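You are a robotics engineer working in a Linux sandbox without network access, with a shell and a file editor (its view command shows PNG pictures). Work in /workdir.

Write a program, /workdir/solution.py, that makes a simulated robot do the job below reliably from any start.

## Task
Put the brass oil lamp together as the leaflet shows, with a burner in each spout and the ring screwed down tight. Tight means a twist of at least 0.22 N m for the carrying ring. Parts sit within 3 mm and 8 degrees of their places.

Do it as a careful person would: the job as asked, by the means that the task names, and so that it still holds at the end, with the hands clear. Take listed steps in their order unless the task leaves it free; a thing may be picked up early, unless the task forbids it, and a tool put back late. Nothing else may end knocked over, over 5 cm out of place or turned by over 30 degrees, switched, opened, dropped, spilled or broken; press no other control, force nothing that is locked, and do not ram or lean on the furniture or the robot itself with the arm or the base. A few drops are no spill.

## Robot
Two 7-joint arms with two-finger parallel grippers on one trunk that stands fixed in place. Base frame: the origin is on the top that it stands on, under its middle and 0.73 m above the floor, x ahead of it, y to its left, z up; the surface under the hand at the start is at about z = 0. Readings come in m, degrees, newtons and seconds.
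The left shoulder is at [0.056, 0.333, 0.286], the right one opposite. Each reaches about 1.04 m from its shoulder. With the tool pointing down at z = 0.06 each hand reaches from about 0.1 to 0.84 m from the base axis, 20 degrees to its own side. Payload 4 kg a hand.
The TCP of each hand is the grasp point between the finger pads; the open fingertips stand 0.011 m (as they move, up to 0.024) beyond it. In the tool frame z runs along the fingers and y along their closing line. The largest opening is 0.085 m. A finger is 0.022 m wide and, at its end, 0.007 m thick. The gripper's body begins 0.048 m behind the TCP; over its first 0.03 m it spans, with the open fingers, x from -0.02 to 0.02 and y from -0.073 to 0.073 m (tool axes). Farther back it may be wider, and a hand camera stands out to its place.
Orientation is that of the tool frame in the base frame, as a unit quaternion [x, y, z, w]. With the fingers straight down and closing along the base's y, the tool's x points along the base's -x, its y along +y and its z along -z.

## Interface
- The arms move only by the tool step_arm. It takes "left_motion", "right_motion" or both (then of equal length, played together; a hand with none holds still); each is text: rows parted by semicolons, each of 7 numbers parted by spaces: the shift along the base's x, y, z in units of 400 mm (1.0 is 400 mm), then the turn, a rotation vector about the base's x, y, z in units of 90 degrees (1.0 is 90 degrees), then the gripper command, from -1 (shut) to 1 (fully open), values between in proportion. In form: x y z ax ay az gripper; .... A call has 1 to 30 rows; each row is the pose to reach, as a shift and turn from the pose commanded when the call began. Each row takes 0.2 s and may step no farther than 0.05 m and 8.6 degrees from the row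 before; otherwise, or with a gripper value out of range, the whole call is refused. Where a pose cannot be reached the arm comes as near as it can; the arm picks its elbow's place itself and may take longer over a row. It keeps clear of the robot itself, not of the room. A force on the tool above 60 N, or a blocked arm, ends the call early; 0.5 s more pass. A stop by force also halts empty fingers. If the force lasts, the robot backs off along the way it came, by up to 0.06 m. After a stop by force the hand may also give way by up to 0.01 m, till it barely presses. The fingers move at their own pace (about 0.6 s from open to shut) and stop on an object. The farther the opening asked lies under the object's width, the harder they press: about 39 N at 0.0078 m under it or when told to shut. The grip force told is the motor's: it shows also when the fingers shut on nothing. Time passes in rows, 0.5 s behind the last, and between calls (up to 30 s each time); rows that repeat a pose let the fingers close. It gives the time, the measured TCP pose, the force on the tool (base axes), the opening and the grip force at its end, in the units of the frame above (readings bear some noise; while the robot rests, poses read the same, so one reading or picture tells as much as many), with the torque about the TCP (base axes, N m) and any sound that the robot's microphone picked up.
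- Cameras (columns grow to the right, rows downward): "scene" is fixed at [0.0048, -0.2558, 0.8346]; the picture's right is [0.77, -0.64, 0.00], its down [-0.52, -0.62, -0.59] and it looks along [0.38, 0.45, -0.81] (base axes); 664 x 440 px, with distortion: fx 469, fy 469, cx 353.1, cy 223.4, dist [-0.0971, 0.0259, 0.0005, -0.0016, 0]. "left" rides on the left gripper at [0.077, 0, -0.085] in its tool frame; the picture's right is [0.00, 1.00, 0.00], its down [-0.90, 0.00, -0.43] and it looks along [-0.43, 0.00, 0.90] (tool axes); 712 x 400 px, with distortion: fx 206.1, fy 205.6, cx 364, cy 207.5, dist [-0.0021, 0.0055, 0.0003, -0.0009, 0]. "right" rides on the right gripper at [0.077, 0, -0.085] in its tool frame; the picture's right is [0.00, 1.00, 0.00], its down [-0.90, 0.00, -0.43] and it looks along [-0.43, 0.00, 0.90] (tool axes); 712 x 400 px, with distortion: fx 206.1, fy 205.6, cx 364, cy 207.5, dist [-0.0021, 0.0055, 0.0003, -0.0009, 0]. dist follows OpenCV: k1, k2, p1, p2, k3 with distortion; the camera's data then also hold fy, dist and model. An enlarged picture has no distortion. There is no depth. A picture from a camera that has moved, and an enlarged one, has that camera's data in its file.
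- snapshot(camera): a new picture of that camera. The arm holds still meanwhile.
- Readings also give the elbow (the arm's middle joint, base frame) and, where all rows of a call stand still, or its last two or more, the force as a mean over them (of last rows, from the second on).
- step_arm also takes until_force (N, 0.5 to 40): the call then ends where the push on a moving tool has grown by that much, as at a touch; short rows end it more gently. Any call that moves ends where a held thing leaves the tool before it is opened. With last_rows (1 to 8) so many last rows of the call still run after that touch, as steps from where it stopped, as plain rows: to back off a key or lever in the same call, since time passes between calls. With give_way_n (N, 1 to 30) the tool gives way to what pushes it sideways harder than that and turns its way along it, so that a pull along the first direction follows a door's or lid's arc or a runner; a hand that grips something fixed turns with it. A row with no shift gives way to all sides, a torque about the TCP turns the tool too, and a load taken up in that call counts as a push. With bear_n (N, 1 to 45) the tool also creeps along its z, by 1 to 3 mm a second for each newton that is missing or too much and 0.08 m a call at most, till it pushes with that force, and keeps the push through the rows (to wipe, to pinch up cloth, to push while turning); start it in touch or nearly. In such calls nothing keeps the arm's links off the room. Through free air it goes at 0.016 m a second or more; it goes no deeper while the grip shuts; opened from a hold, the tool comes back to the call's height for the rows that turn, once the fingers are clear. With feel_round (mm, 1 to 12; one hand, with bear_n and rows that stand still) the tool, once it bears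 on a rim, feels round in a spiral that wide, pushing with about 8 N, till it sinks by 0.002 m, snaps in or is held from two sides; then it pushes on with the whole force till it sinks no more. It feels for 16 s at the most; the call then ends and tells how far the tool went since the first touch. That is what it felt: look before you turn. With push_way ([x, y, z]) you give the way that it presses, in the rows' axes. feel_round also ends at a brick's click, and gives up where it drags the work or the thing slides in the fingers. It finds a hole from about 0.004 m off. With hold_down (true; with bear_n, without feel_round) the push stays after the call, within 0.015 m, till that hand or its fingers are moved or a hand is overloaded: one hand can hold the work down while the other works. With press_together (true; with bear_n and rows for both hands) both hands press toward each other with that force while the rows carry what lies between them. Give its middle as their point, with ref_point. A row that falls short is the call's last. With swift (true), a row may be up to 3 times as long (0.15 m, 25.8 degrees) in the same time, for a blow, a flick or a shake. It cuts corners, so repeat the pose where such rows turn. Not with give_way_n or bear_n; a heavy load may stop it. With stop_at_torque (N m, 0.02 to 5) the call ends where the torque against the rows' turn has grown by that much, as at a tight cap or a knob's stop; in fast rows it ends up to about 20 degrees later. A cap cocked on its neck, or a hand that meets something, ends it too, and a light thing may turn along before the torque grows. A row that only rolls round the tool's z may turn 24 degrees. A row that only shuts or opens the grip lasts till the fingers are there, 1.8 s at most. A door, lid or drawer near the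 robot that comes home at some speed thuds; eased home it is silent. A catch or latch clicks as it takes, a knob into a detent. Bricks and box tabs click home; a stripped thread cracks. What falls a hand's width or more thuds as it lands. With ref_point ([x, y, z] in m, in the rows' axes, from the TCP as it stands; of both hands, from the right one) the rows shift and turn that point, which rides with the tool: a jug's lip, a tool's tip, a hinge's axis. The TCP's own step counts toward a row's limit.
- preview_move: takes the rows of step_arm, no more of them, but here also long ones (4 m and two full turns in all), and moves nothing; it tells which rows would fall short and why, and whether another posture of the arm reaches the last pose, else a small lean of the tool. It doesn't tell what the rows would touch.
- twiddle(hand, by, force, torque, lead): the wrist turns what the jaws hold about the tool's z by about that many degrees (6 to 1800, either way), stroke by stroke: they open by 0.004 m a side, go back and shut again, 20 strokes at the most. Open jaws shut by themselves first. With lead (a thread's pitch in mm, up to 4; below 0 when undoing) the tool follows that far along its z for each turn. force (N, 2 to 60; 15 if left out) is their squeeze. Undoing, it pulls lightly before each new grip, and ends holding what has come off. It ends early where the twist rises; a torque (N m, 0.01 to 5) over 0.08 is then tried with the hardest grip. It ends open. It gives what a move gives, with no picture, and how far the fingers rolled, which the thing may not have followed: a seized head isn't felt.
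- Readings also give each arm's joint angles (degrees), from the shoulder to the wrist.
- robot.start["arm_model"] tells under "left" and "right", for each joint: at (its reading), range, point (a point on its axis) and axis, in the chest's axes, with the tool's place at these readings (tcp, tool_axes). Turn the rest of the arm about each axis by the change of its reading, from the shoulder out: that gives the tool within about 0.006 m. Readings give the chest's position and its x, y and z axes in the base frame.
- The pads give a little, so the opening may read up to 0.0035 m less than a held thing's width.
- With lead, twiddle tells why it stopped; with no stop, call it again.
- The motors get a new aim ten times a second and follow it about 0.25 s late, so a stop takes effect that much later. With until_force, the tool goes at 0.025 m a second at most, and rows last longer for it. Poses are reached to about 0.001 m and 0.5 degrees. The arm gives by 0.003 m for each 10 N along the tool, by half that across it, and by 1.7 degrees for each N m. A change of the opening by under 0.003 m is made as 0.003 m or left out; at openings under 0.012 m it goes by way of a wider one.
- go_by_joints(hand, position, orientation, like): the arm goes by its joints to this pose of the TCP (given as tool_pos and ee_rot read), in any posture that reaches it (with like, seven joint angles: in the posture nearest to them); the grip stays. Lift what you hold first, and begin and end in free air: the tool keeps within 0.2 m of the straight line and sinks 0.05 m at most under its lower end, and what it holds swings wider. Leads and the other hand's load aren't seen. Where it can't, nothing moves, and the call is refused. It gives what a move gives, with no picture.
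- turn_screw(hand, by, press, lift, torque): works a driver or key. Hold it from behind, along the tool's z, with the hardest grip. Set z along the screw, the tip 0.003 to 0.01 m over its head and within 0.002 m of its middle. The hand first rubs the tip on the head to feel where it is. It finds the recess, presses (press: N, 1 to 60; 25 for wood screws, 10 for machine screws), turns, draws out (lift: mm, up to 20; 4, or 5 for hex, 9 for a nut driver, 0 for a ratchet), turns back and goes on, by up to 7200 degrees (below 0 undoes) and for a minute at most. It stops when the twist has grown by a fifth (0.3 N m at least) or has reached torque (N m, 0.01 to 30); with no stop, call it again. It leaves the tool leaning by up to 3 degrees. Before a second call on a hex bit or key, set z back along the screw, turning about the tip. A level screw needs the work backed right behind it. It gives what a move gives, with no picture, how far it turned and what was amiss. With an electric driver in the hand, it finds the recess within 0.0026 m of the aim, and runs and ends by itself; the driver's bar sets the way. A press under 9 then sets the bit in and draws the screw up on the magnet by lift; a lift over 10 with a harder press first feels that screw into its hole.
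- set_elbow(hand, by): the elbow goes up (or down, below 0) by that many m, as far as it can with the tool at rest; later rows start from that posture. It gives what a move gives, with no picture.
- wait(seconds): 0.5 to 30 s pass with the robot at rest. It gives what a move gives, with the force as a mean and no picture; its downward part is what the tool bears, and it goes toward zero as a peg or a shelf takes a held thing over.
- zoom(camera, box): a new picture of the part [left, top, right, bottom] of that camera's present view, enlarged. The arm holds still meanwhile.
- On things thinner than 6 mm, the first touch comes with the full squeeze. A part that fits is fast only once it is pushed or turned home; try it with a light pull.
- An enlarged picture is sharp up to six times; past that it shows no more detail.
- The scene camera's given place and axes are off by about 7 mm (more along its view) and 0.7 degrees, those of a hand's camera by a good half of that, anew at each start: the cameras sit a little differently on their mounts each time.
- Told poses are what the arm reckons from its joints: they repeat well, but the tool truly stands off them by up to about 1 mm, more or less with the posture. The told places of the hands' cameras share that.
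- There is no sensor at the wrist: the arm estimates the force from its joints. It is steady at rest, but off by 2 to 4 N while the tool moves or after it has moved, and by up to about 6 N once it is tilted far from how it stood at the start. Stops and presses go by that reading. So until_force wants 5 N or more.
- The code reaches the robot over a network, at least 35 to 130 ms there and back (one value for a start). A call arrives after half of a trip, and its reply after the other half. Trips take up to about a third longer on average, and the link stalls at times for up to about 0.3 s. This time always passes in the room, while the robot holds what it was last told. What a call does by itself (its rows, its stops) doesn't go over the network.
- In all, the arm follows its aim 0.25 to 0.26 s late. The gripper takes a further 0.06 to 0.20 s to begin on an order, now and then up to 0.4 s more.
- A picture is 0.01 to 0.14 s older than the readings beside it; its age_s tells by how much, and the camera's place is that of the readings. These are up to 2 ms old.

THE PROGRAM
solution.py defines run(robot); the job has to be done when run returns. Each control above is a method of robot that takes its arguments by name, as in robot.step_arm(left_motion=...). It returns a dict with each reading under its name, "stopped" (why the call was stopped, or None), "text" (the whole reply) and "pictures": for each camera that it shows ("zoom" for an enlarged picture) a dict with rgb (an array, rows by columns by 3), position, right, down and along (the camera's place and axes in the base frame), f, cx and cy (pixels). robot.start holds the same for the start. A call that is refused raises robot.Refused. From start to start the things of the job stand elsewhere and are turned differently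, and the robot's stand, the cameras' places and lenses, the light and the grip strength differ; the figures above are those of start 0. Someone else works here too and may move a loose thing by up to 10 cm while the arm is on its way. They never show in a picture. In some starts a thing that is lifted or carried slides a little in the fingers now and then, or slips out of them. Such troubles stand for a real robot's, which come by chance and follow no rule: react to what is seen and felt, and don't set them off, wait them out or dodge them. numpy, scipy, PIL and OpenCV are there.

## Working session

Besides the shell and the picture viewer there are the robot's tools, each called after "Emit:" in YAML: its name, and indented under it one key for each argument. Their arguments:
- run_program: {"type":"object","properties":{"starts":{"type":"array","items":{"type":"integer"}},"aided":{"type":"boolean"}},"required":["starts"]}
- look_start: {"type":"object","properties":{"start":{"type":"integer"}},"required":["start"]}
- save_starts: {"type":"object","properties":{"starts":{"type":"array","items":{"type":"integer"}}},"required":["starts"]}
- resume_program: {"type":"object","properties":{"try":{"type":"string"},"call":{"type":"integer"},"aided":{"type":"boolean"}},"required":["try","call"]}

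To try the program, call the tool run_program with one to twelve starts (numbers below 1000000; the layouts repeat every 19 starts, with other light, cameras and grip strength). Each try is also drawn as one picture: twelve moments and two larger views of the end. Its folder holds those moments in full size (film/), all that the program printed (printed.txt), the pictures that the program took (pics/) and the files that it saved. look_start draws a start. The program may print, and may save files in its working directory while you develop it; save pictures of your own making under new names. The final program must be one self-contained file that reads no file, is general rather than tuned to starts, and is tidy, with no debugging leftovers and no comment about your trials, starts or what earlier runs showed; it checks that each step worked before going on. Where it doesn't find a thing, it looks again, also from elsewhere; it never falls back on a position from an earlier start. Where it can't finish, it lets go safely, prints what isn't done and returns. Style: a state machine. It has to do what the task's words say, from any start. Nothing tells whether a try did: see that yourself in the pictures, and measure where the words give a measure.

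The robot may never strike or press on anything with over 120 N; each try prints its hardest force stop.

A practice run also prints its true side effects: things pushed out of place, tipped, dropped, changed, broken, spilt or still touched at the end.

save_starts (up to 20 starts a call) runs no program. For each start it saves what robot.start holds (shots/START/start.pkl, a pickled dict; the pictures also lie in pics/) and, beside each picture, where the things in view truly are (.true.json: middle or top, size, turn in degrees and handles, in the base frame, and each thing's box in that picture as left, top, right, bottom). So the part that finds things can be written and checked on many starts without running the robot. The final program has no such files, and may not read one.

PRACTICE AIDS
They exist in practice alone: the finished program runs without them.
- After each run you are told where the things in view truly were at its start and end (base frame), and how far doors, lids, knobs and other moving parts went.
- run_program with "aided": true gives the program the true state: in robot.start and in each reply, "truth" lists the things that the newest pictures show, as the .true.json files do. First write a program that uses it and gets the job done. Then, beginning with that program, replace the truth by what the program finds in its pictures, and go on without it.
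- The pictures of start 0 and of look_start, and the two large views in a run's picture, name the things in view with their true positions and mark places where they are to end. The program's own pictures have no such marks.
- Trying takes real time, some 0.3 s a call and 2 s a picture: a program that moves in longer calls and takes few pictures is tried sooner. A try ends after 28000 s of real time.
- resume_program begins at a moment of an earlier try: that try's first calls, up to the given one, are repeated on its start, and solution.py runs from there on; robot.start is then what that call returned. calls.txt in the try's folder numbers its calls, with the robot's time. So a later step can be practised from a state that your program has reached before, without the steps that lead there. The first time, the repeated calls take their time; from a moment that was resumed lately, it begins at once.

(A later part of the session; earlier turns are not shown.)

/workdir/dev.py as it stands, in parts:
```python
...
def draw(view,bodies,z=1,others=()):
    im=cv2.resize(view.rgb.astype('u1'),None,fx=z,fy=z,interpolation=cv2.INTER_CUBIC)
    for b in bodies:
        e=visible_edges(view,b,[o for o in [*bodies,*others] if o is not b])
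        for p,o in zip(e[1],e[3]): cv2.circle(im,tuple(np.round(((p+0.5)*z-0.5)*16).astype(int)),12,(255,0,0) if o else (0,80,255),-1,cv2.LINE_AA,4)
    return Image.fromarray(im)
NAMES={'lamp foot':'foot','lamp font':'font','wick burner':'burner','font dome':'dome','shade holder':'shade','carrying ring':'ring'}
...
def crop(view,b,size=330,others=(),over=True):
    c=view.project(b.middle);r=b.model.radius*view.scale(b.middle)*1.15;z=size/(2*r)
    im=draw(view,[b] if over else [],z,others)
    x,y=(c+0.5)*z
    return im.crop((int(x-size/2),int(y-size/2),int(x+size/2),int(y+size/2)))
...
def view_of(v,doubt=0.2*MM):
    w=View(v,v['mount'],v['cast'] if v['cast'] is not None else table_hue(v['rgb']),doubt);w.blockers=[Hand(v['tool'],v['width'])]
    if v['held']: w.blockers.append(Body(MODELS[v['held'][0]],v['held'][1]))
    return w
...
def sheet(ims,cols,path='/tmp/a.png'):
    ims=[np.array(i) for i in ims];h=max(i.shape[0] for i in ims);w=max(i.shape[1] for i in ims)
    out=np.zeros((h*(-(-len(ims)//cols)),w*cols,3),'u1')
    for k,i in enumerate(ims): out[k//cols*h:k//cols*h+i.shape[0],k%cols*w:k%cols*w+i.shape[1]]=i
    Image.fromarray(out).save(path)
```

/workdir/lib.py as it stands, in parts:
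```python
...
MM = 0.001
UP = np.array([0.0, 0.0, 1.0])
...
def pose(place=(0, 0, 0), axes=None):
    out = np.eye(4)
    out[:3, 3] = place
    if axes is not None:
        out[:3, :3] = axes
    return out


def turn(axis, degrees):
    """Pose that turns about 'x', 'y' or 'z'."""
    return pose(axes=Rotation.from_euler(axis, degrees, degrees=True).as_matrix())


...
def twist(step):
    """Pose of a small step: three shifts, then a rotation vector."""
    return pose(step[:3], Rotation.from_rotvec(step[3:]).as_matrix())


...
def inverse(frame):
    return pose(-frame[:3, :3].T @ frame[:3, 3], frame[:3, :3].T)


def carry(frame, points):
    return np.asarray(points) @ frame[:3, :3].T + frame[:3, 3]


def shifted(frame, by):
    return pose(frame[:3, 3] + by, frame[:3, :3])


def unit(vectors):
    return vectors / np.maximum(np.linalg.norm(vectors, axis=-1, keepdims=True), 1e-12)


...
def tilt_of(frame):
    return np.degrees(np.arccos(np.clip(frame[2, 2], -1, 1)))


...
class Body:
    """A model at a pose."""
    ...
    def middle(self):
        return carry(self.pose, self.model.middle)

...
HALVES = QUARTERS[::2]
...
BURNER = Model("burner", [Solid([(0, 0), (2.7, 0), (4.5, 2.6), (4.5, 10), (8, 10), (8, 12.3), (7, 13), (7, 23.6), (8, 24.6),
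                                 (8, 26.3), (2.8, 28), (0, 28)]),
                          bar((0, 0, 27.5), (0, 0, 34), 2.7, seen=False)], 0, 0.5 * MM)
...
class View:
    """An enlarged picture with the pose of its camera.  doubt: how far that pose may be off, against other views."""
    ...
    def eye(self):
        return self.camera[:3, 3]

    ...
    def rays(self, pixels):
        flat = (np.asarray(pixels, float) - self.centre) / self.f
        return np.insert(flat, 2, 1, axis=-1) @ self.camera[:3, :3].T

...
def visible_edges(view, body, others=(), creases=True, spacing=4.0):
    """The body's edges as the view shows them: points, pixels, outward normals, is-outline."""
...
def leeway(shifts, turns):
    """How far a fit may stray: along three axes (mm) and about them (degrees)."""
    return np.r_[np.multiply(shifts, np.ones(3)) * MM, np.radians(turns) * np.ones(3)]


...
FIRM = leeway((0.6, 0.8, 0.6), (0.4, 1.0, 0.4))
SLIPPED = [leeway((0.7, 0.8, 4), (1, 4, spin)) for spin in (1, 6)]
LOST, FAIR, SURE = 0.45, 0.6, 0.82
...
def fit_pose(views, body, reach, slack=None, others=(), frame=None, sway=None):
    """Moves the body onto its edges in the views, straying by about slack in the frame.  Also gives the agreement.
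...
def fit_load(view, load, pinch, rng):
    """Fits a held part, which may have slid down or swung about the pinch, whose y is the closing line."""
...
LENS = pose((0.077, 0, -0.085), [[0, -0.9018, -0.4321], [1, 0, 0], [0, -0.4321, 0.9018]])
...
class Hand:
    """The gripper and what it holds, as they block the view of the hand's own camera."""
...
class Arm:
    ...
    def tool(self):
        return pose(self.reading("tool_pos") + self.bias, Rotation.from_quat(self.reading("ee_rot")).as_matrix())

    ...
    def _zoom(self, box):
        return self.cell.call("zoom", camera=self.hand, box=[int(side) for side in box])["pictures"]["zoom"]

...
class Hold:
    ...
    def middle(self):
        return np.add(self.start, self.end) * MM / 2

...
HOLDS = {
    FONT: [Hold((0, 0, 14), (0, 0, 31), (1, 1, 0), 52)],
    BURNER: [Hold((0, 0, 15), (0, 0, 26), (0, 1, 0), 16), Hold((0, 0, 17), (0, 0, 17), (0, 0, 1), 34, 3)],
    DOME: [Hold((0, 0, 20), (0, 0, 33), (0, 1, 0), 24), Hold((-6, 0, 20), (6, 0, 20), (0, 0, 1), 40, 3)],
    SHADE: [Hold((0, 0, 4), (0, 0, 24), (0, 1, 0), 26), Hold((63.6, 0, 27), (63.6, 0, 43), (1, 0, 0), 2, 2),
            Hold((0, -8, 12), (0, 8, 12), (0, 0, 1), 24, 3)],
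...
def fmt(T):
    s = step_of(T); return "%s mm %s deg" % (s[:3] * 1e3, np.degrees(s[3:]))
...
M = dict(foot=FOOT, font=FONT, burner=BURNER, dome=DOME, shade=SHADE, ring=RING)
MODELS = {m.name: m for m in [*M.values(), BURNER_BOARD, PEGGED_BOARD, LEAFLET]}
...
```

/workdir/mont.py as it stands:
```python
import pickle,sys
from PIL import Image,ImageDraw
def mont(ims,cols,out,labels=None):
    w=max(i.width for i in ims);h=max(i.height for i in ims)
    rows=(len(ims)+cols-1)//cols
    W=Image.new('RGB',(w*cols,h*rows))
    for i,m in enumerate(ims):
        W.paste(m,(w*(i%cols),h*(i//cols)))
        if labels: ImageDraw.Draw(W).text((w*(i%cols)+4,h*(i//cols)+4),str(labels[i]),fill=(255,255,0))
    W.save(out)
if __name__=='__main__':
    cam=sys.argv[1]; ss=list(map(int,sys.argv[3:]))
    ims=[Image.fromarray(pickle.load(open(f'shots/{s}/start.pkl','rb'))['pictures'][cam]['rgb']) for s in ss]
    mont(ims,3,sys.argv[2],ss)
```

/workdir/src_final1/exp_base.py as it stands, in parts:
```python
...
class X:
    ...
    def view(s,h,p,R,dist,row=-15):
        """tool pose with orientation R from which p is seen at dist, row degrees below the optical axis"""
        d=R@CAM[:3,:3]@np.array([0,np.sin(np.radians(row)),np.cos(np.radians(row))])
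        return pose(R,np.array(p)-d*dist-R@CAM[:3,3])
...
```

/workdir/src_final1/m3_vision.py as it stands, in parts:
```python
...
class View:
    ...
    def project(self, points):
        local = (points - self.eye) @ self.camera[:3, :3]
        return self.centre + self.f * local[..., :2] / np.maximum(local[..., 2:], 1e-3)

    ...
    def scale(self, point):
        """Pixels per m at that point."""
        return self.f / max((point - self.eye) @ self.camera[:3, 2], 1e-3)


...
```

```bash
cd /workdir && cat > replay.py <<'EOF'
from dev import *
import json,glob,os
def pics(run):
    d=f'runs/{run}'
    L={int(l.split()[0]):l.split() for l in open(d+'/calls.txt')}
    zs=[k for k in L if L[k][3]=='zoom']
    files=sorted(glob.glob(d+'/pics/*_zoom.png'),key=lambda f:int(os.path.basename(f).split('_')[0]))
    return dict(zip(zs,files))
def getview(P,k,mount,cast,doubt,width):
    p=json.load(open(P[k][:-3]+'json')); p['rgb']=np.array(Image.open(P[k]).convert('RGB'))
    v=View(p,mount,cast,doubt); v.tool=v.told@inverse(LENS); v.blockers=[Hand(v.tool,width)]
    return v
def calib(run,hand):
    V=pickle.load(open(f'runs/{run}/views.pkl','rb')); v=[v for v in V if v['hand']==hand][-1]; return v['mount'],v['cast']
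if __name__=='__main__':
    ims=[]
    for run,dev,hand,pre,post in (('052_start109','053_start109','right',(251,253),(258,268,278,283)),('052_start110','053_start110','right',None,(237,248,258))):
        P=pics(run); mount,cast=calib(dev,hand)
        if pre is None: pre=[k for k in P if k<post[0]][-2:]
        vs=[getview(P,k,mount,cast,0.2*MM,0.03) for k in pre]
        ray=vs[-1].rays(vs[-1].size/2); best=None
        for z in (0.006,0):
            spot=vs[-1].eye+ray*((z+0.017-vs[-1].eye[2])/ray[2])
            f=fit_pose(vs,Body(BURNER,pose((*spot[:2],z))),4*MM,leeway((5,5,0.3),0.1))
            best=f if best is None or f[1]>best[1] else best
        part=best[0]; print(run,'part',part.pose[:3,3]*1e3,best[1])
        v=getview(P,post[0],mount,cast,0.01*MM,0.015)
        held=inverse(shifted(v.tool,-UP*0.021))@part.pose
        print(' tool lean',np.degrees(np.arccos(-v.tool[2,2])),'held',fmt(held))
        for k in post:
            v=getview(P,k,mount,cast,0.01*MM,0.015)
            load=Body(BURNER,v.tool@held); pinch=pose(carry(load.pose,(0,0,0.0205)),v.tool[:3,:3])
            print(' ',k,'tool',v.tool[:3,3]*1e3,'lean %.1f'%np.degrees(np.arccos(-v.tool[2,2])),'orig tilt %.1f'%tilt_of(load.pose),'sight angle %.1f'%np.degrees(np.arccos(unit(v.eye-load.middle)@load.pose[:3,2])))
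            f=fit_pose([v],load,2*MM,FIRM,frame=pinch); print('     firm %.2f'%f[1],fmt(inverse(pinch)@f[0].pose@inverse(load.pose)@pinch))
            for seed in range(4):
                s,a=fit_load(v,load,pinch,np.random.default_rng(seed)); print('     %.2f'%a,fmt(inverse(pinch)@s.pose@inverse(load.pose)@pinch))
            ims.append(crop(v,f[0],400)); ims.append(crop(v,s,400))
    sheet(ims,4)
EOF
export PYTHONPATH=$PYTHONPATH:/workdir; python3 replay.py
```

```text
052_start109 part [ 290.51 -309.41    6.04] 0.9778761061946902
 tool lean 33.50583855967964 held [-18.24  -0.    36.72] mm [-64.89 133.62 -19.  ] deg
  258 tool [ 293.88 -305.63   67.73] lean 33.5 orig tilt 0.6 sight angle 4.7
     firm 1.00 [-0.34  0.09 -0.26] mm [-0.06 -0.16 -0.04] deg
     1.00 [-0.34  0.09 -0.26] mm [-0.06 -0.16 -0.04] deg
     1.00 [-0.34  0.09 -0.26] mm [-0.06 -0.16 -0.04] deg
     1.00 [-0.34  0.09 -0.26] mm [-0.06 -0.16 -0.04] deg
     1.00 [-0.34  0.09 -0.26] mm [-0.06 -0.16 -0.04] deg
  268 tool [331.04 -26.53 199.68] lean 33.3 orig tilt 0.6 sight angle 4.7
     firm 0.97 [-0.11  0.09 -0.16] mm [0.   0.16 0.  ] deg
     0.97 [-0.11  0.09 -0.16] mm [0.   0.16 0.  ] deg
     0.97 [-0.11  0.09 -0.16] mm [0.   0.16 0.  ] deg
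     0.97 [-0.11  0.09 -0.16] mm [0.   0.16 0.  ] deg
     0.97 [-0.11  0.09 -0.16] mm [0.   0.16 0.  ] deg
  278 tool [333.07 -27.61 200.73] lean 25.5 orig tilt 8.0 sight angle 4.7
     firm 1.00 [-0.35  0.1  -0.26] mm [-0.03 -0.01 -0.02] deg
     1.00 [-0.35  0.1  -0.26] mm [-0.03 -0.01 -0.02] deg
     1.00 [-0.35  0.1  -0.26] mm [-0.03 -0.01 -0.02] deg
     1.00 [-0.35  0.1  -0.26] mm [-0.03 -0.01 -0.02] deg
     1.00 [-0.35  0.1  -0.26] mm [-0.03 -0.01 -0.02] deg
  283 tool [333.25 -27.31 174.75] lean 25.1 orig tilt 8.4 sight angle 4.7
     firm 1.00 [-0.33  0.09 -0.25] mm [-0.01 -0.03 -0.01] deg
     1.00 [-0.33  0.09 -0.25] mm [-0.01 -0.03 -0.01] deg
     1.00 [-0.33  0.09 -0.25] mm [-0.01 -0.03 -0.01] deg
     1.00 [-0.33  0.09 -0.25] mm [-0.01 -0.03 -0.01] deg
     1.00 [-0.33  0.09 -0.25] mm [-0.01 -0.03 -0.01] deg
052_start110 part [ 283.25 -308.42    5.99] 0.9592592592592593
 tool lean 41.14885305756255 held [-19.42   0.15  34.07] mm [ 58.31 128.33  21.64] deg
  237 tool [ 288.37 -314.29   65.43] lean 41.1 orig tilt 0.6 sight angle 2.3
     firm 0.92 [-0.22 -0.68 -0.19] mm [-0.06 -1.18 -0.05] deg
     0.92 [-0.22 -0.68 -0.19] mm [-0.06 -1.18 -0.05] deg
     0.92 [-0.22 -0.68 -0.19] mm [-0.06 -1.18 -0.05] deg
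     0.92 [-0.22 -0.68 -0.19] mm [-0.06 -1.18 -0.05] deg
     0.92 [-0.22 -0.68 -0.19] mm [-0.06 -1.18 -0.05] deg
  248 tool [326.43 -86.18 197.72] lean 42.8 orig tilt 1.7 sight angle 2.3
     firm 0.97 [-0.24 -0.69 -0.21] mm [-0.06 -1.27 -0.06] deg
     0.97 [-0.24 -0.69 -0.21] mm [-0.06 -1.27 -0.06] deg
     0.97 [-0.24 -0.69 -0.21] mm [-0.06 -1.27 -0.06] deg
     0.97 [-0.24 -0.69 -0.21] mm [-0.06 -1.27 -0.06] deg
     0.97 [-0.24 -0.69 -0.21] mm [-0.06 -1.27 -0.06] deg
  258 tool [327.56 -87.17 206.72] lean 42.4 orig tilt 1.7 sight angle 2.3
     firm 1.00 [-0.11 -0.67 -0.1 ] mm [-0.01  0.04 -0.01] deg
     1.00 [-0.11 -0.67 -0.1 ] mm [-0.01  0.04 -0.01] deg
     1.00 [-0.11 -0.67 -0.1 ] mm [-0.01  0.04 -0.01] deg
     1.00 [-0.11 -0.67 -0.1 ] mm [-0.01  0.04 -0.01] deg
     1.00 [-0.11 -0.67 -0.1 ] mm [-0.01  0.04 -0.01] deg
```

```bash
cd /workdir && ls -d runs/*/views.pkl | sed 's/runs\///; s/_start.*//' | sort | uniq -c | tr '\n' ' '; df -h . | tail -1; sed -n '/^def fit_load/,/^def brass_share/p' src/m3_vision.py | head -5; cat > inhand.py <<'EOF'
"""collects the in-hand views of the dev runs"""
from dev import *
import glob,sys
out=[]
for f in sorted(glob.glob('runs/04[3-9]_start*/views.pkl')+glob.glob('runs/05*_start*/views.pkl')):
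    run=f.split('/')[1]
    try: V=pickle.load(open(f,'rb'))
    except Exception as e: continue
    for k,v in enumerate(V):
        if not v['held'] or v['cast'] is None: continue
        name,T=v['held']; m=MODELS[name]; b=Body(m,T)
        eye=np.array(v['position']); ax=np.array(v['along']); 
        w=View(dict(v,rgb=np.zeros((400,712,3),'u1')),v['mount'],v['cast'])
        px=w.project(b.middle); r=(m.radius+0.008)*w.scale(b.middle)
        half=np.array(cv2.imdecode(v['rgb'],1).shape[1::-1])/2
        if np.linalg.norm(px-half)>40 or not 0.5*half[1]<r<1.15*half[1]: continue
        key=[kk for kk in M if M[kk] is m][0]
        c=[t for t in v['truth'] or [] if NAMES.get(t['name'])==key]
        if not c: continue
        t=min(c,key=lambda t:np.linalg.norm(np.array(t['centre'])-b.middle))
        nxt=V[k+1]['held'] if k+1<len(V) else None
        after=(inverse(V[k+1]['tool'])@nxt[1]) if nxt else None
        out.append(dict(run=run,k=k,v={a:v[a] for a in v if a not in('truth','bodies')},truth=t,key=key,after=after))
pickle.dump(out,open('/tmp/inhand.pkl','wb'))
import collections; print(collections.Counter(o['key'] for o in out))
EOF
export PYTHONPATH=$PYTHONPATH:/workdir; python3 inhand.py
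```

```text
      1 010       1 011       1 012       6 014       4 015       4 016       4 017       2 018       2 019       1 020       1 021       1 022       1 023       1 024       1 025       1 026       1 027       1 028       4 029       8 030       1 031       2 032       8 033       8 034       1 036       8 037       8 038       6 039       8 040       8 042       7 043       1 044       8 045       2 046       8 047       8 048       8 049       8 050       4 053 /dev/vda        252G  8.7G   73G  11% /
def fit_load(view, load, pinch, rng):
    """Fits a held part, which may have slid down or swung about the pinch, whose y is the closing line."""
    seen, agrees = fit_pose([view], load, 2 * MM, FIRM, frame=pinch)
    frame, angular = pinch @ turn("y", np.degrees(np.arctan2(-pinch[2, 0], -pinch[2, 2]))), bool(load.model.folds)
    slides = [pose((0, 0, depth * MM)) for depth in (3, 6, 9, 12)]
Counter({'burner': 384, 'ring': 205, 'font': 180, 'dome': 138, 'shade': 135})
```

```bash
cd /workdir && cat > inhand2.py <<'EOF'
from dev import *
D=pickle.load(open('/tmp/inhand.pkl','rb'))
rows=[]
for o in D:
    v=o['v']; m=M[o['key']]; b=Body(m,v['held'][1]); eye=np.array(v['position'])
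    ang=np.degrees(np.arccos(abs(unit(eye-b.middle)@b.pose[:3,2])))
    e0=(np.array(o['truth']['centre'])-b.middle)*1e3; t0=o['truth']['tilt']-tilt_of(b.pose)
    if o['after'] is None: continue
    a=Body(m,v['tool']@o['after']); e1=(np.array(o['truth']['centre'])-a.middle)*1e3; t1=o['truth']['tilt']-tilt_of(a.pose)
    rows.append((o['key'],o['run'],o['k'],ang,e0,t0,e1,t1,v['name']))
for key in M:
    R=[r for r in rows if r[0]==key]
    if not R: continue
    print(key,len(R),'sight angle histogram',np.histogram([r[3] for r in R],[0,10,20,30,45,60,91])[0])
    for r in R:
        if np.linalg.norm(r[6])>2.6 or abs(r[7])>3 or (key=='burner' and np.linalg.norm(r[4])>2.6): print('   ',r[1],r[2],r[8],'ang %.0f'%r[3],'before',r[4],'%.1f'%r[5],'after',r[6],'%.1f'%r[7])
EOF
export PYTHONPATH=$PYTHONPATH:/workdir; python3 inhand2.py | cut -c1-150 | head -90
```

```text
font 140 sight angle histogram [79 61  0  0  0  0]
    049_start94 27 AIM ang 9 before [  1.66  -0.11 -11.41] 4.9 after [ 1.35  0.01 -2.34] 2.6
    050_start96 33 AIM ang 11 before [ 1.23 -0.81 -8.78] 0.8 after [ 1.17 -0.97 -2.18] -0.4
    050_start99 24 AIM ang 10 before [ 0.67  0.58 -2.96] 1.9 after [ 1.03  1.13 -2.11] 1.8
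burner 208 sight angle histogram [66 23  5 44 56 14]
    045_start72 228 PICK ang 21 before [ 0.11  0.35 -3.31] -0.8 after [ 0.35  1.15 -1.13] -1.8
    045_start78 48 PICK ang 62 before [-0.46 -0.36  2.58] -0.3 after [ 0.26 -0.22  2.18] -0.1
    048_start79 106 AIM ang 4 before [-0.03 -0.56 -4.23] -0.2 after [-0.03 -0.56 -4.23] -0.2
    049_start90 58 AIM ang 2 before [ 0.75 -0.54 -0.97] 0.6 after [ 1.64 -0.29 -2.24] -5.0
    049_start90 59 INSERT ang 8 before [ 0.75 -0.89 -1.78] 5.8 after [ 1.93 -1.29 -1.64] -2.2
    049_start90 64 AIM ang 15 before [ 2.24 -0.2  -0.85] 14.0 after [ 2.32 -0.23 -0.82] 14.0
    049_start90 65 INSERT ang 16 before [ 2.59 -0.93 -0.71] 13.7 after [ 2.7  -0.4  -0.63] 13.7
    049_start91 71 AIM ang 3 before [ 0.44 -0.39 -3.11] 0.9 after [ 0.44 -0.39 -3.11] 0.9
    049_start92 86 PICK ang 51 before [ 0.12  1.34 -2.51] -0.4 after [-0.    1.09 -2.65] -0.2
    049_start93 66 AIM ang 4 before [ 0.56 -1.62 -3.25] 0.7 after [ 0.56 -1.62 -3.25] 0.7
    050_start102 73 PICK ang 21 before [-1.08 -0.73 -6.26] 0.6 after [-0.59 -1.21  1.33] -0.7
    050_start96 85 AIM ang 10 before [-0.19 -1.08 -3.34] 1.7 after [-0.19 -1.08 -3.34] 1.7
    050_start98 86 PICK ang 8 before [-1.79 -1.33 -1.64] -0.6 after [-1.16 -0.94 -1.44] -0.5
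    053_start109 58 AIM ang 8 before [-0.53 -0.49 -4.72] -0.1 after [-0.53 -0.49 -4.72] -0.1
dome 101 sight angle histogram [ 0  0  8 91  2  0]
    045_start71 100 AIM ang 32 before [ 0.1   0.08 -4.05] 2.7 after [-1.8   0.59 -2.68] 0.9
    048_start83 103 AIM ang 40 before [ 0.27  0.45 -4.75] 2.7 after [-0.12 -0.78 -3.32] 0.8
    048_start83 105 INSERT ang 41 before [-0.08 -0.36  0.78] 0.9 after [ 0.44  0.29 -2.69] 0.6
    050_start95 100 PICK ang 37 before [ 1.93  0.78 -1.76] 0.8 after [ 1.99 -0.53 -2.18] 0.5
    050_start95 104 AIM ang 38 before [ 1.36 -1.82 -1.97] 0.6 after [ 1.25 -1.35 -1.85] 0.7
    053_start110 101 AIM ang 36 before [1.14 2.52 0.23] -0.3 after [ 1.18  2.66 -0.08] -0.3
shade 100 sight angle histogram [ 3  0  6 68 23  0]
    049_start93 130 AIM ang 7 before [ 0.82 -4.78 -1.09] 0.6 after [ 1.58 -2.21 -0.99] 0.2
    050_start100 123 INSERT ang 34 before [-1.28 -1.83 -1.12] -0.3 after [-1.34 -1.77 -1.45] -0.4
ring 107 sight angle histogram [ 1  6  9 68  4 19]
    045_start72 135 PICK ang 35 before [ 0.88  1.87 -2.32] -0.2 after [ 0.92  1.23 -2.51] -0.5
    045_start76 147 PICK ang 35 before [ 1.23 -0.   -2.08] -0.5 after [ 1.5   0.14 -2.41] -0.7
    048_start83 147 PICK ang 35 before [ 1.12 -0.31  0.26] -0.5 after [ 1.83 -0.5   3.58] -2.1
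    049_start88 132 PICK ang 88 before [ 1.48 -0.62 -2.08] 0.5 after [ 1.43 -1.1  -2.  ] 0.1
    049_start88 138 PICK ang 36 before [ 0.08  0.44 -2.92] 0.1 after [ 0.66  0.4  -2.51] 0.2
    049_start88 144 PICK ang 35 before [ 1.15 -0.29 -2.4 ] -0.3 after [ 1.36  0.09 -2.41] -0.2
    049_start92 138 PICK ang 35 before [-0.5   0.82 -2.42] -0.3 after [-0.09  0.82 -2.54] -0.5
    050_start100 134 PICK ang 90 before [-0.1  -2.53 -1.94] 0.1 after [-0.28 -2.39 -1.77] 0.1
    050_start100 141 PICK ang 37 before [-0.03 -0.46 -1.76] 0.1 after [-0.35 -1.16 -2.32] 0.1
    050_start101 170 AIM ang 34 before [-1.13  0.71 -6.78] 0.9 after [-1.65  0.64  3.78] -0.2
    050_start99 169 PICK ang 35 before [ 0.52  1.71 -2.07] -0.2 after [ 0.72  1.48 -2.02] -0.2
    050_start99 174 AIM ang 35 before [ 0.17  0.18 -7.42] 2.9 after [0.92 2.18 1.92] -0.4
    050_start99 178 AIM ang 30 before [0.96 2.43 2.38] -0.1 after [ 0.69  3.04 -0.17] -0.9
    053_start113 160 PICK ang 35 before [ 0.77  1.42 -2.43] -0.5 after [ 0.9   0.84 -2.63] -0.7
```

```bash
cd /workdir && cat > inhand3.py <<'EOF'
from dev import *
import sys
from replay import pics,getview,calib
def fit_load2(view, load, pinch, rng, least=1.5*MM):
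    seen, agrees = fit_pose([view], load, 2 * MM, FIRM, frame=pinch)
    frame, angular = pinch @ turn("y", np.degrees(np.arctan2(-pinch[2, 0], -pinch[2, 2]))), bool(load.model.folds)
    slides = [pose((0, 0, depth * MM)) for depth in (3, 6, 9, 12)]
    swings = [pose((rng.normal() * MM, 0, spread * rng.uniform(-3, 16) * MM)) @ turn("y", spread ** 3 * rng.normal() * 18)
              @ turn("z", rng.normal() * 6 * angular) for spread in np.linspace(0.3, 1, 30)]
    best, merit = (seen, agrees), agrees
    edges = visible_edges(view, seen)[0]
    for slip, enough in [(slide, 0.97) for slide in slides] + [(swing, 0.85) for swing in swings]:
        if merit > enough:
            break
        guess = Body(load.model, frame @ slip @ inverse(frame) @ load.pose)
        slid, better = fit_pose([view], guess, 3 * MM, SLIPPED[angular], frame=frame)
        moved = carry(slid.pose @ inverse(seen.pose), edges) - edges
        shown = np.linalg.norm(np.cross(moved, unit(edges - view.eye)), axis=1).max(initial=0)
        swing = np.degrees(np.arccos(np.clip(seen.pose[:3, 2] @ slid.pose[:3, 2], -1, 1)))
        doubt = 0 if shown < least else 0.25 * (1 - agrees) + 0.012 * max(swing - 1.5, 0) + 0.002 * shown / MM
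        if better - doubt > merit and (better > FAIR or not doubt):
            best, merit = (slid if doubt else seen, better), better - doubt
    return best
def pinch_of(b,tool,width):
    hs=[h for h in HOLDS[b.model] if abs(h.width*MM-width)<5*MM] or HOLDS[b.model]
    c=[carry(b.pose@q,h.middle) for h in hs for q in HALVES]
    return pose(min(c,key=lambda p:np.linalg.norm(p-tool[:3,3])),tool[:3,:3])
def cases():
    D=pickle.load(open('/tmp/inhand.pkl','rb'))
    for o in D:
        v=dict(o['v'],rgb=cv2.imdecode(o['v']['rgb'],1)); w=view_of(v,0.01*MM); w.blockers.pop()
        b=Body(M[o['key']],v['held'][1])
        yield (o['run'],o['k'],o['key']),w,b,pinch_of(b,v['tool'],v['width']),np.array(o['truth']['centre']),o['truth']['tilt']
def extra():
    for run,dev,part,post in (('052_start109','053_start109',(290.51,-309.41,6.04),(258,268,278,283)),('052_start110','053_start110',(283.25,-308.42,5.99),(237,248,258))):
        P=pics(run); mount,cast=calib(dev,'right'); v=getview(P,post[0],mount,cast,0.01*MM,0.015)
        held=inverse(shifted(v.tool,-UP*0.021))@pose(np.array(part)*MM)
        for k in post:
            v=getview(P,k,mount,cast,0.01*MM,0.015); b=Body(BURNER,v.tool@held)
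            yield (run,k,'burner'),v,b,pinch_of(b,v.tool,0.015),b.middle,tilt_of(b.pose)
if __name__=='__main__':
    for name,w,b,pinch,c,t in extra():
        res=[]
        for f in (fit_load,fit_load2):
            bad=0;A=[]
            for seed in range(20):
                r=np.random.default_rng(seed); n=twist(np.r_[r.normal(size=3)*0.4*MM,np.radians(r.normal(size=3)*0.5)])
                s,a=f(w,Body(b.model,pinch@n@inverse(pinch)@b.pose),pinch,r); A.append(a)
                bad+=np.linalg.norm(s.middle-c)>3*MM or np.degrees(np.arccos(min(1,s.pose[:3,2]@b.pose[:3,2])))>3.5
            res.append((bad,'%.2f'%min(A)))
        print(name,res,flush=True)
EOF
export PYTHONPATH=$PYTHONPATH:/workdir; time python3 inhand3.py
```

```text
('052_start109', 258, 'burner') [(np.int64(0), '0.99'), (np.int64(0), '0.99')]
('052_start109', 268, 'burner') [(np.int64(8), '0.94'), (np.int64(0), '0.98')]
('052_start109', 278, 'burner') [(np.int64(0), '1.00'), (np.int64(0), '1.00')]
('052_start109', 283, 'burner') [(np.int64(0), '0.89'), (np.int64(0), '0.89')]
('052_start110', 237, 'burner') [(np.int64(0), '0.92'), (np.int64(0), '0.92')]
('052_start110', 248, 'burner') [(np.int64(0), '0.97'), (np.int64(0), '0.97')]
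('052_start110', 258, 'burner') [(np.int64(0), '0.98'), (np.int64(0), '0.98')]
real	0m14.059s
user	0m14.240s
sys	0m0.124s
```

```bash
cd /workdir && cat > inhand4.py <<'EOF'
from inhand3 import *
for name,w,b,pinch,c,t in extra():
    res=[]
    for f in (fit_load,fit_load2):
        bad=[];A=[]
        for seed in range(60):
            r=np.random.default_rng(seed); n=twist(np.r_[r.normal(size=3)*0.8*MM,np.radians(r.normal(size=3)*1.2)])
            g=Body(b.model,pinch@n@inverse(pinch)@b.pose)
            s,a=f(w,g,pinch,r); A.append(a)
            d=(s.middle-g.middle)*1e3; sw=np.degrees(np.arccos(min(1,s.pose[:3,2]@g.pose[:3,2])))
            if np.linalg.norm(d)>3.5 or sw>3.5: bad.append('%.0f/%.0f'%(d[2],sw))
        res.append((len(bad),bad[:5],'%.2f'%min(A)))
    print(name,res,flush=True)
EOF
cat > inhand5.py <<'EOF'
from inhand3 import *
rows=[]
for name,w,b,pinch,c,t in cases():
    for seed in range(2):
        out=[]
        for f in (fit_load,fit_load2):
            r=np.random.default_rng(seed); n=twist(np.r_[r.normal(size=3)*0.4*MM,np.radians(r.normal(size=3)*0.5)]*seed)
            s,a=f(w,Body(b.model,pinch@n@inverse(pinch)@b.pose),pinch,r)
            out.append((np.linalg.norm(s.middle-c)*1e3,tilt_of(s.pose)-t,a))
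        ang=np.degrees(np.arccos(abs(unit(w.eye-b.middle)@b.pose[:3,2])))
        rows.append((name,seed,ang,out))
        if abs(out[0][0]-out[1][0])>0.7 or abs(out[0][1]-out[1][1])>1.5: print(name,seed,'ang %.0f'%ang,'before %.1f'%(np.linalg.norm(b.middle-c)*1e3),np.array(out).ravel(),flush=True)
print(len(rows)); pickle.dump(rows,open('/tmp/rows.pkl','wb'))
EOF
export PYTHONPATH=$PYTHONPATH:/workdir OMP_NUM_THREADS=1; (timeout 560 python3 inhand5.py > /tmp/i5.txt 2>&1 &) ; time python3 inhand4.py; sleep 400; cat /tmp/i5.txt
```

```text
('052_start109', 258, 'burner') [(0, [], '0.97'), (0, [], '0.97')]
('052_start109', 268, 'burner') [(16, ['1/6', '0/6', '-1/9', '0/6', '-0/6'], '0.88'), (4, ['-2/9', '-2/8', '-0/8', '-11/2'], '0.89')]
('052_start109', 278, 'burner') [(1, ['2/2'], '0.86'), (1, ['2/2'], '0.86')]
('052_start109', 283, 'burner') [(0, [], '0.90'), (0, [], '0.90')]
('052_start110', 237, 'burner') [(0, [], '0.92'), (0, [], '0.92')]
('052_start110', 248, 'burner') [(2, ['-1/6', '-3/4'], '0.87'), (2, ['-1/6', '-3/4'], '0.87')]
('052_start110', 258, 'burner') [(1, ['-4/2'], '0.88'), (1, ['-4/2'], '0.88')]
('045_start73', 80, 'burner') 0 ang 4 before 1.9 [3.81 2.9  1.   2.16 0.1  1.  ]
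('048_start79', 24, 'font') 1 ang 13 before 4.6 [ 1.09 -0.46  0.88  2.69  0.36  0.88]
('048_start82', 50, 'burner') 1 ang 46 before 2.3 [ 0.75  3.29  0.88  1.96 -0.19  0.88]
real	0m41.570s
user	0m41.148s
sys	0m0.128s
```

```bash
cd /workdir; cat /tmp/i5.txt; cat > inhand6.py <<'EOF'
from inhand3 import *
import itertools
R=[]
for name,w,b,pinch,c,t in itertools.chain(extra(),cases()):
    if name[2]!='burner': continue
    ang=np.degrees(np.arccos(abs(unit(w.eye-b.middle)@b.pose[:3,2])))
    if ang>24: continue
    A=[]
    for seed in range(12 if name[0].startswith('052') else 3):
        r=np.random.default_rng(seed); n=twist(np.r_[r.normal(size=3)*0.5*MM,np.radians(r.normal(size=3)*0.6)]*bool(seed))
        A.append(fit_pose([w],Body(b.model,pinch@n@inverse(pinch)@b.pose),2*MM,FIRM,frame=pinch)[1])
    # a true slide of 9 mm: start from a pose 9 mm higher
    up=Body(b.model,shifted(b.pose,UP*(c[2]-b.middle[2]+9*MM+1.5*MM))); s,a9=fit_pose([w],up,2*MM,FIRM,frame=pinch)
    s2,a2=fit_load2(w,up,pinch,np.random.default_rng(0)); ref=fit_pose([w],b,2*MM,FIRM,frame=pinch)[0]
    R.append((ang,A[0],min(A),a9,np.linalg.norm((s.middle-ref.middle)[:2])*1e3,(s2.middle-up.middle)[2]*1e3,np.linalg.norm((s2.middle-ref.middle)[:2])*1e3))
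    if min(A)<0.8: print(name,'ang %.0f'%ang,np.array(A),'true off %.1f'%(np.linalg.norm(b.middle-c)*1e3))
R=np.array(R)
for lo,hi in ((0,5),(5,9),(9,13),(13,17),(17,24)):
    Q=R[(R[:,0]>=lo)&(R[:,0]<hi)]
    if len(Q): print(lo,hi,len(Q),'firm',np.percentile(Q[:,2],[0,10,50]),'| slid 9: firm agree',np.percentile(Q[:,3],[10,50,90]),'side err',np.percentile(Q[:,4],[50,90]),'| search dz',np.percentile(Q[:,5],[10,50,90]),'side err',np.percentile(Q[:,6],[50,90]))
EOF
export PYTHONPATH=$PYTHONPATH:/workdir OMP_NUM_THREADS=1; time python3 inhand6.py
```

```text
('045_start73', 80, 'burner') 0 ang 4 before 1.9 [3.81 2.9  1.   2.16 0.1  1.  ]
('048_start79', 24, 'font') 1 ang 13 before 4.6 [ 1.09 -0.46  0.88  2.69  0.36  0.88]
('048_start82', 50, 'burner') 1 ang 46 before 2.3 [ 0.75  3.29  0.88  1.96 -0.19  0.88]
('052_start109', 268, 'burner') ang 5 [0.97 0.8  0.43 0.57 0.98 1.   0.64 1.   1.   1.   1.   1.  ] true off 0.0
('045_start72', 228, 'burner') ang 20 [0.86 0.87 0.36] true off 3.3
('045_start73', 64, 'burner') ang 4 [0.62 0.98 0.98] true off 1.8
('045_start73', 79, 'burner') ang 4 [1.   0.5  0.62] true off 1.9
('045_start73', 80, 'burner') ang 4 [0.59 0.46 0.59] true off 1.9
('045_start76', 212, 'burner') ang 9 [0.76 0.77 0.87] true off 2.1
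('045_start78', 193, 'burner') ang 11 [0.57 0.57 0.89] true off 0.9
('048_start79', 106, 'burner') ang 4 [0.93 0.66 0.89] true off 4.3
('049_start90', 57, 'burner') ang 4 [0.98 0.96 0.53] true off 1.3
('049_start90', 58, 'burner') ang 4 [0.69 0.66 0.68] true off 1.3
('049_start90', 59, 'burner') ang 10 [0.64 0.61 0.62] true off 2.1
('049_start90', 66, 'burner') ang 17 [0.73 0.66 0.59] true off 2.8
('049_start93', 67, 'burner') ang 4 [0.66 0.66 0.97] true off 3.7
('049_start94', 75, 'burner') ang 4 [0.72 0.71 0.73] true off 2.3
('049_start94', 88, 'burner') ang 6 [0.91 0.75 0.82] true off 1.3
('049_start94', 92, 'burner') ang 7 [0.54 0.91 0.93] true off 1.3
('049_start94', 93, 'burner') ang 7 [0.83 0.98 0.59] true off 1.3
('050_start102', 73, 'burner') ang 21 [0.57 0.65 0.62] true off 6.4
('053_start109', 43, 'burner') ang 2 [0.81 0.83 0.8 ] true off 1.6
('053_start109', 58, 'burner') ang 8 [0.88 0.73 0.75] true off 4.8
('053_start109', 75, 'burner') ang 5 [0.55 0.97 0.97] true off 1.9
0 5 61 firm [0.43 0.66 0.97] | slid 9: firm agree [0.04 0.43 0.81] side err [0.63 1.25] | search dz [-7.96 -0.23 -0.05] side err [0.57 0.96]
5 9 36 firm [0.54 0.74 0.94] | slid 9: firm agree [0.11 0.58 0.79] side err [1.2  1.59] | search dz [-10.03  -0.36  -0.16] side err [1.13 1.61]
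9 13 27 firm [0.57 0.93 0.99] | slid 9: firm agree [0.26 0.62 0.68] side err [1.31 1.94] | search dz [-10.75  -8.68  -0.19] side err [0.42 1.61]
13 17 14 firm [0.83 0.94 0.99] | slid 9: firm agree [0.51 0.64 0.68] side err [1.32 1.89] | search dz [-10.62  -9.58  -2.71] side err [0.22 1.03]
17 24 14 firm [0.36 0.58 0.89] | slid 9: firm agree [0.37 0.55 0.63] side err [0.9  1.97] | search dz [-11.24  -9.94  -8.93] side err [0.41 1.36]
real	0m44.403s
user	0m44.065s
sys	0m0.252s
```

```bash
cd /workdir && cat > inhand7.py <<'EOF'
from inhand3 import *
import itertools
want={('045_start73',80),('049_start90',58),('049_start94',75),('045_start78',193),('045_start76',212),('053_start109',43),('045_start73',64),('049_start94',92)}
ims=[]
for name,w,b,pinch,c,t in cases():
    if name[:2] not in want: continue
    s,a=fit_pose([w],b,2*MM,FIRM,frame=pinch); s1,a1=fit_pose([w],b,0.8*MM,FIRM,frame=pinch)
    print(name,'%.2f'%a,fmt(inverse(pinch)@s.pose@inverse(b.pose)@pinch),'| %.2f'%a1,fmt(inverse(pinch)@s1.pose@inverse(b.pose)@pinch))
    def cr(x):
        p=w.project(carry(b.pose,(0,0,0.025))); im=draw(w,[x],2); return im.crop((int(2*p[0]-200),int(2*p[1]-200),int(2*p[0]+200),int(2*p[1]+200)))
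    ims+=[cr(s),cr(s1)]
sheet(ims,4)
EOF
export PYTHONPATH=$PYTHONPATH:/workdir OMP_NUM_THREADS=1; python3 inhand7.py
```

```text
('045_start73', 64, 'burner') 0.62 [-0.72  0.68 -0.7 ] mm [-0.03 -1.04 -0.03] deg | 1.00 [-0.42 -0.25 -0.29] mm [ 0.08 -0.4   0.07] deg
('045_start73', 80, 'burner') 0.59 [0.67 0.17 0.3 ] mm [-0.08  0.85 -0.05] deg | 0.98 [0.04 0.1  0.07] mm [0.01 0.01 0.  ] deg
('045_start76', 212, 'burner') 0.76 [0.27 0.2  0.17] mm [-0.02 -0.6  -0.01] deg | 0.76 [0.26 0.21 0.17] mm [ 0.01 -0.49  0.  ] deg
('045_start78', 193, 'burner') 0.57 [-0.26 -1.07 -0.18] mm [ 0.03 -0.11  0.04] deg | 0.56 [-0.22 -1.08 -0.16] mm [ 0.03 -0.27  0.03] deg
('049_start90', 58, 'burner') 0.69 [ 0.78 -0.75  0.52] mm [-0.03  1.3  -0.02] deg | 0.97 [-0.06  0.07 -0.02] mm [-0.03 -0.04 -0.02] deg
('049_start94', 75, 'burner') 0.72 [ 0.89 -1.62  0.64] mm [-0.03  1.61 -0.01] deg | 0.97 [-0.14 -0.6  -0.07] mm [-0.07  0.04 -0.05] deg
('049_start94', 92, 'burner') 0.54 [-0.11  0.16 -0.25] mm [ 0.02 -0.47  0.02] deg | 0.95 [0.2  0.23 0.2 ] mm [ 0.01 -0.23  0.01] deg
('053_start109', 43, 'burner') 0.81 [ 0.09  0.01 -0.07] mm [ 0.   -0.02  0.  ] deg | 0.79 [ 0.09  0.01 -0.07] mm [ 0.   -0.02  0.  ] deg
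```

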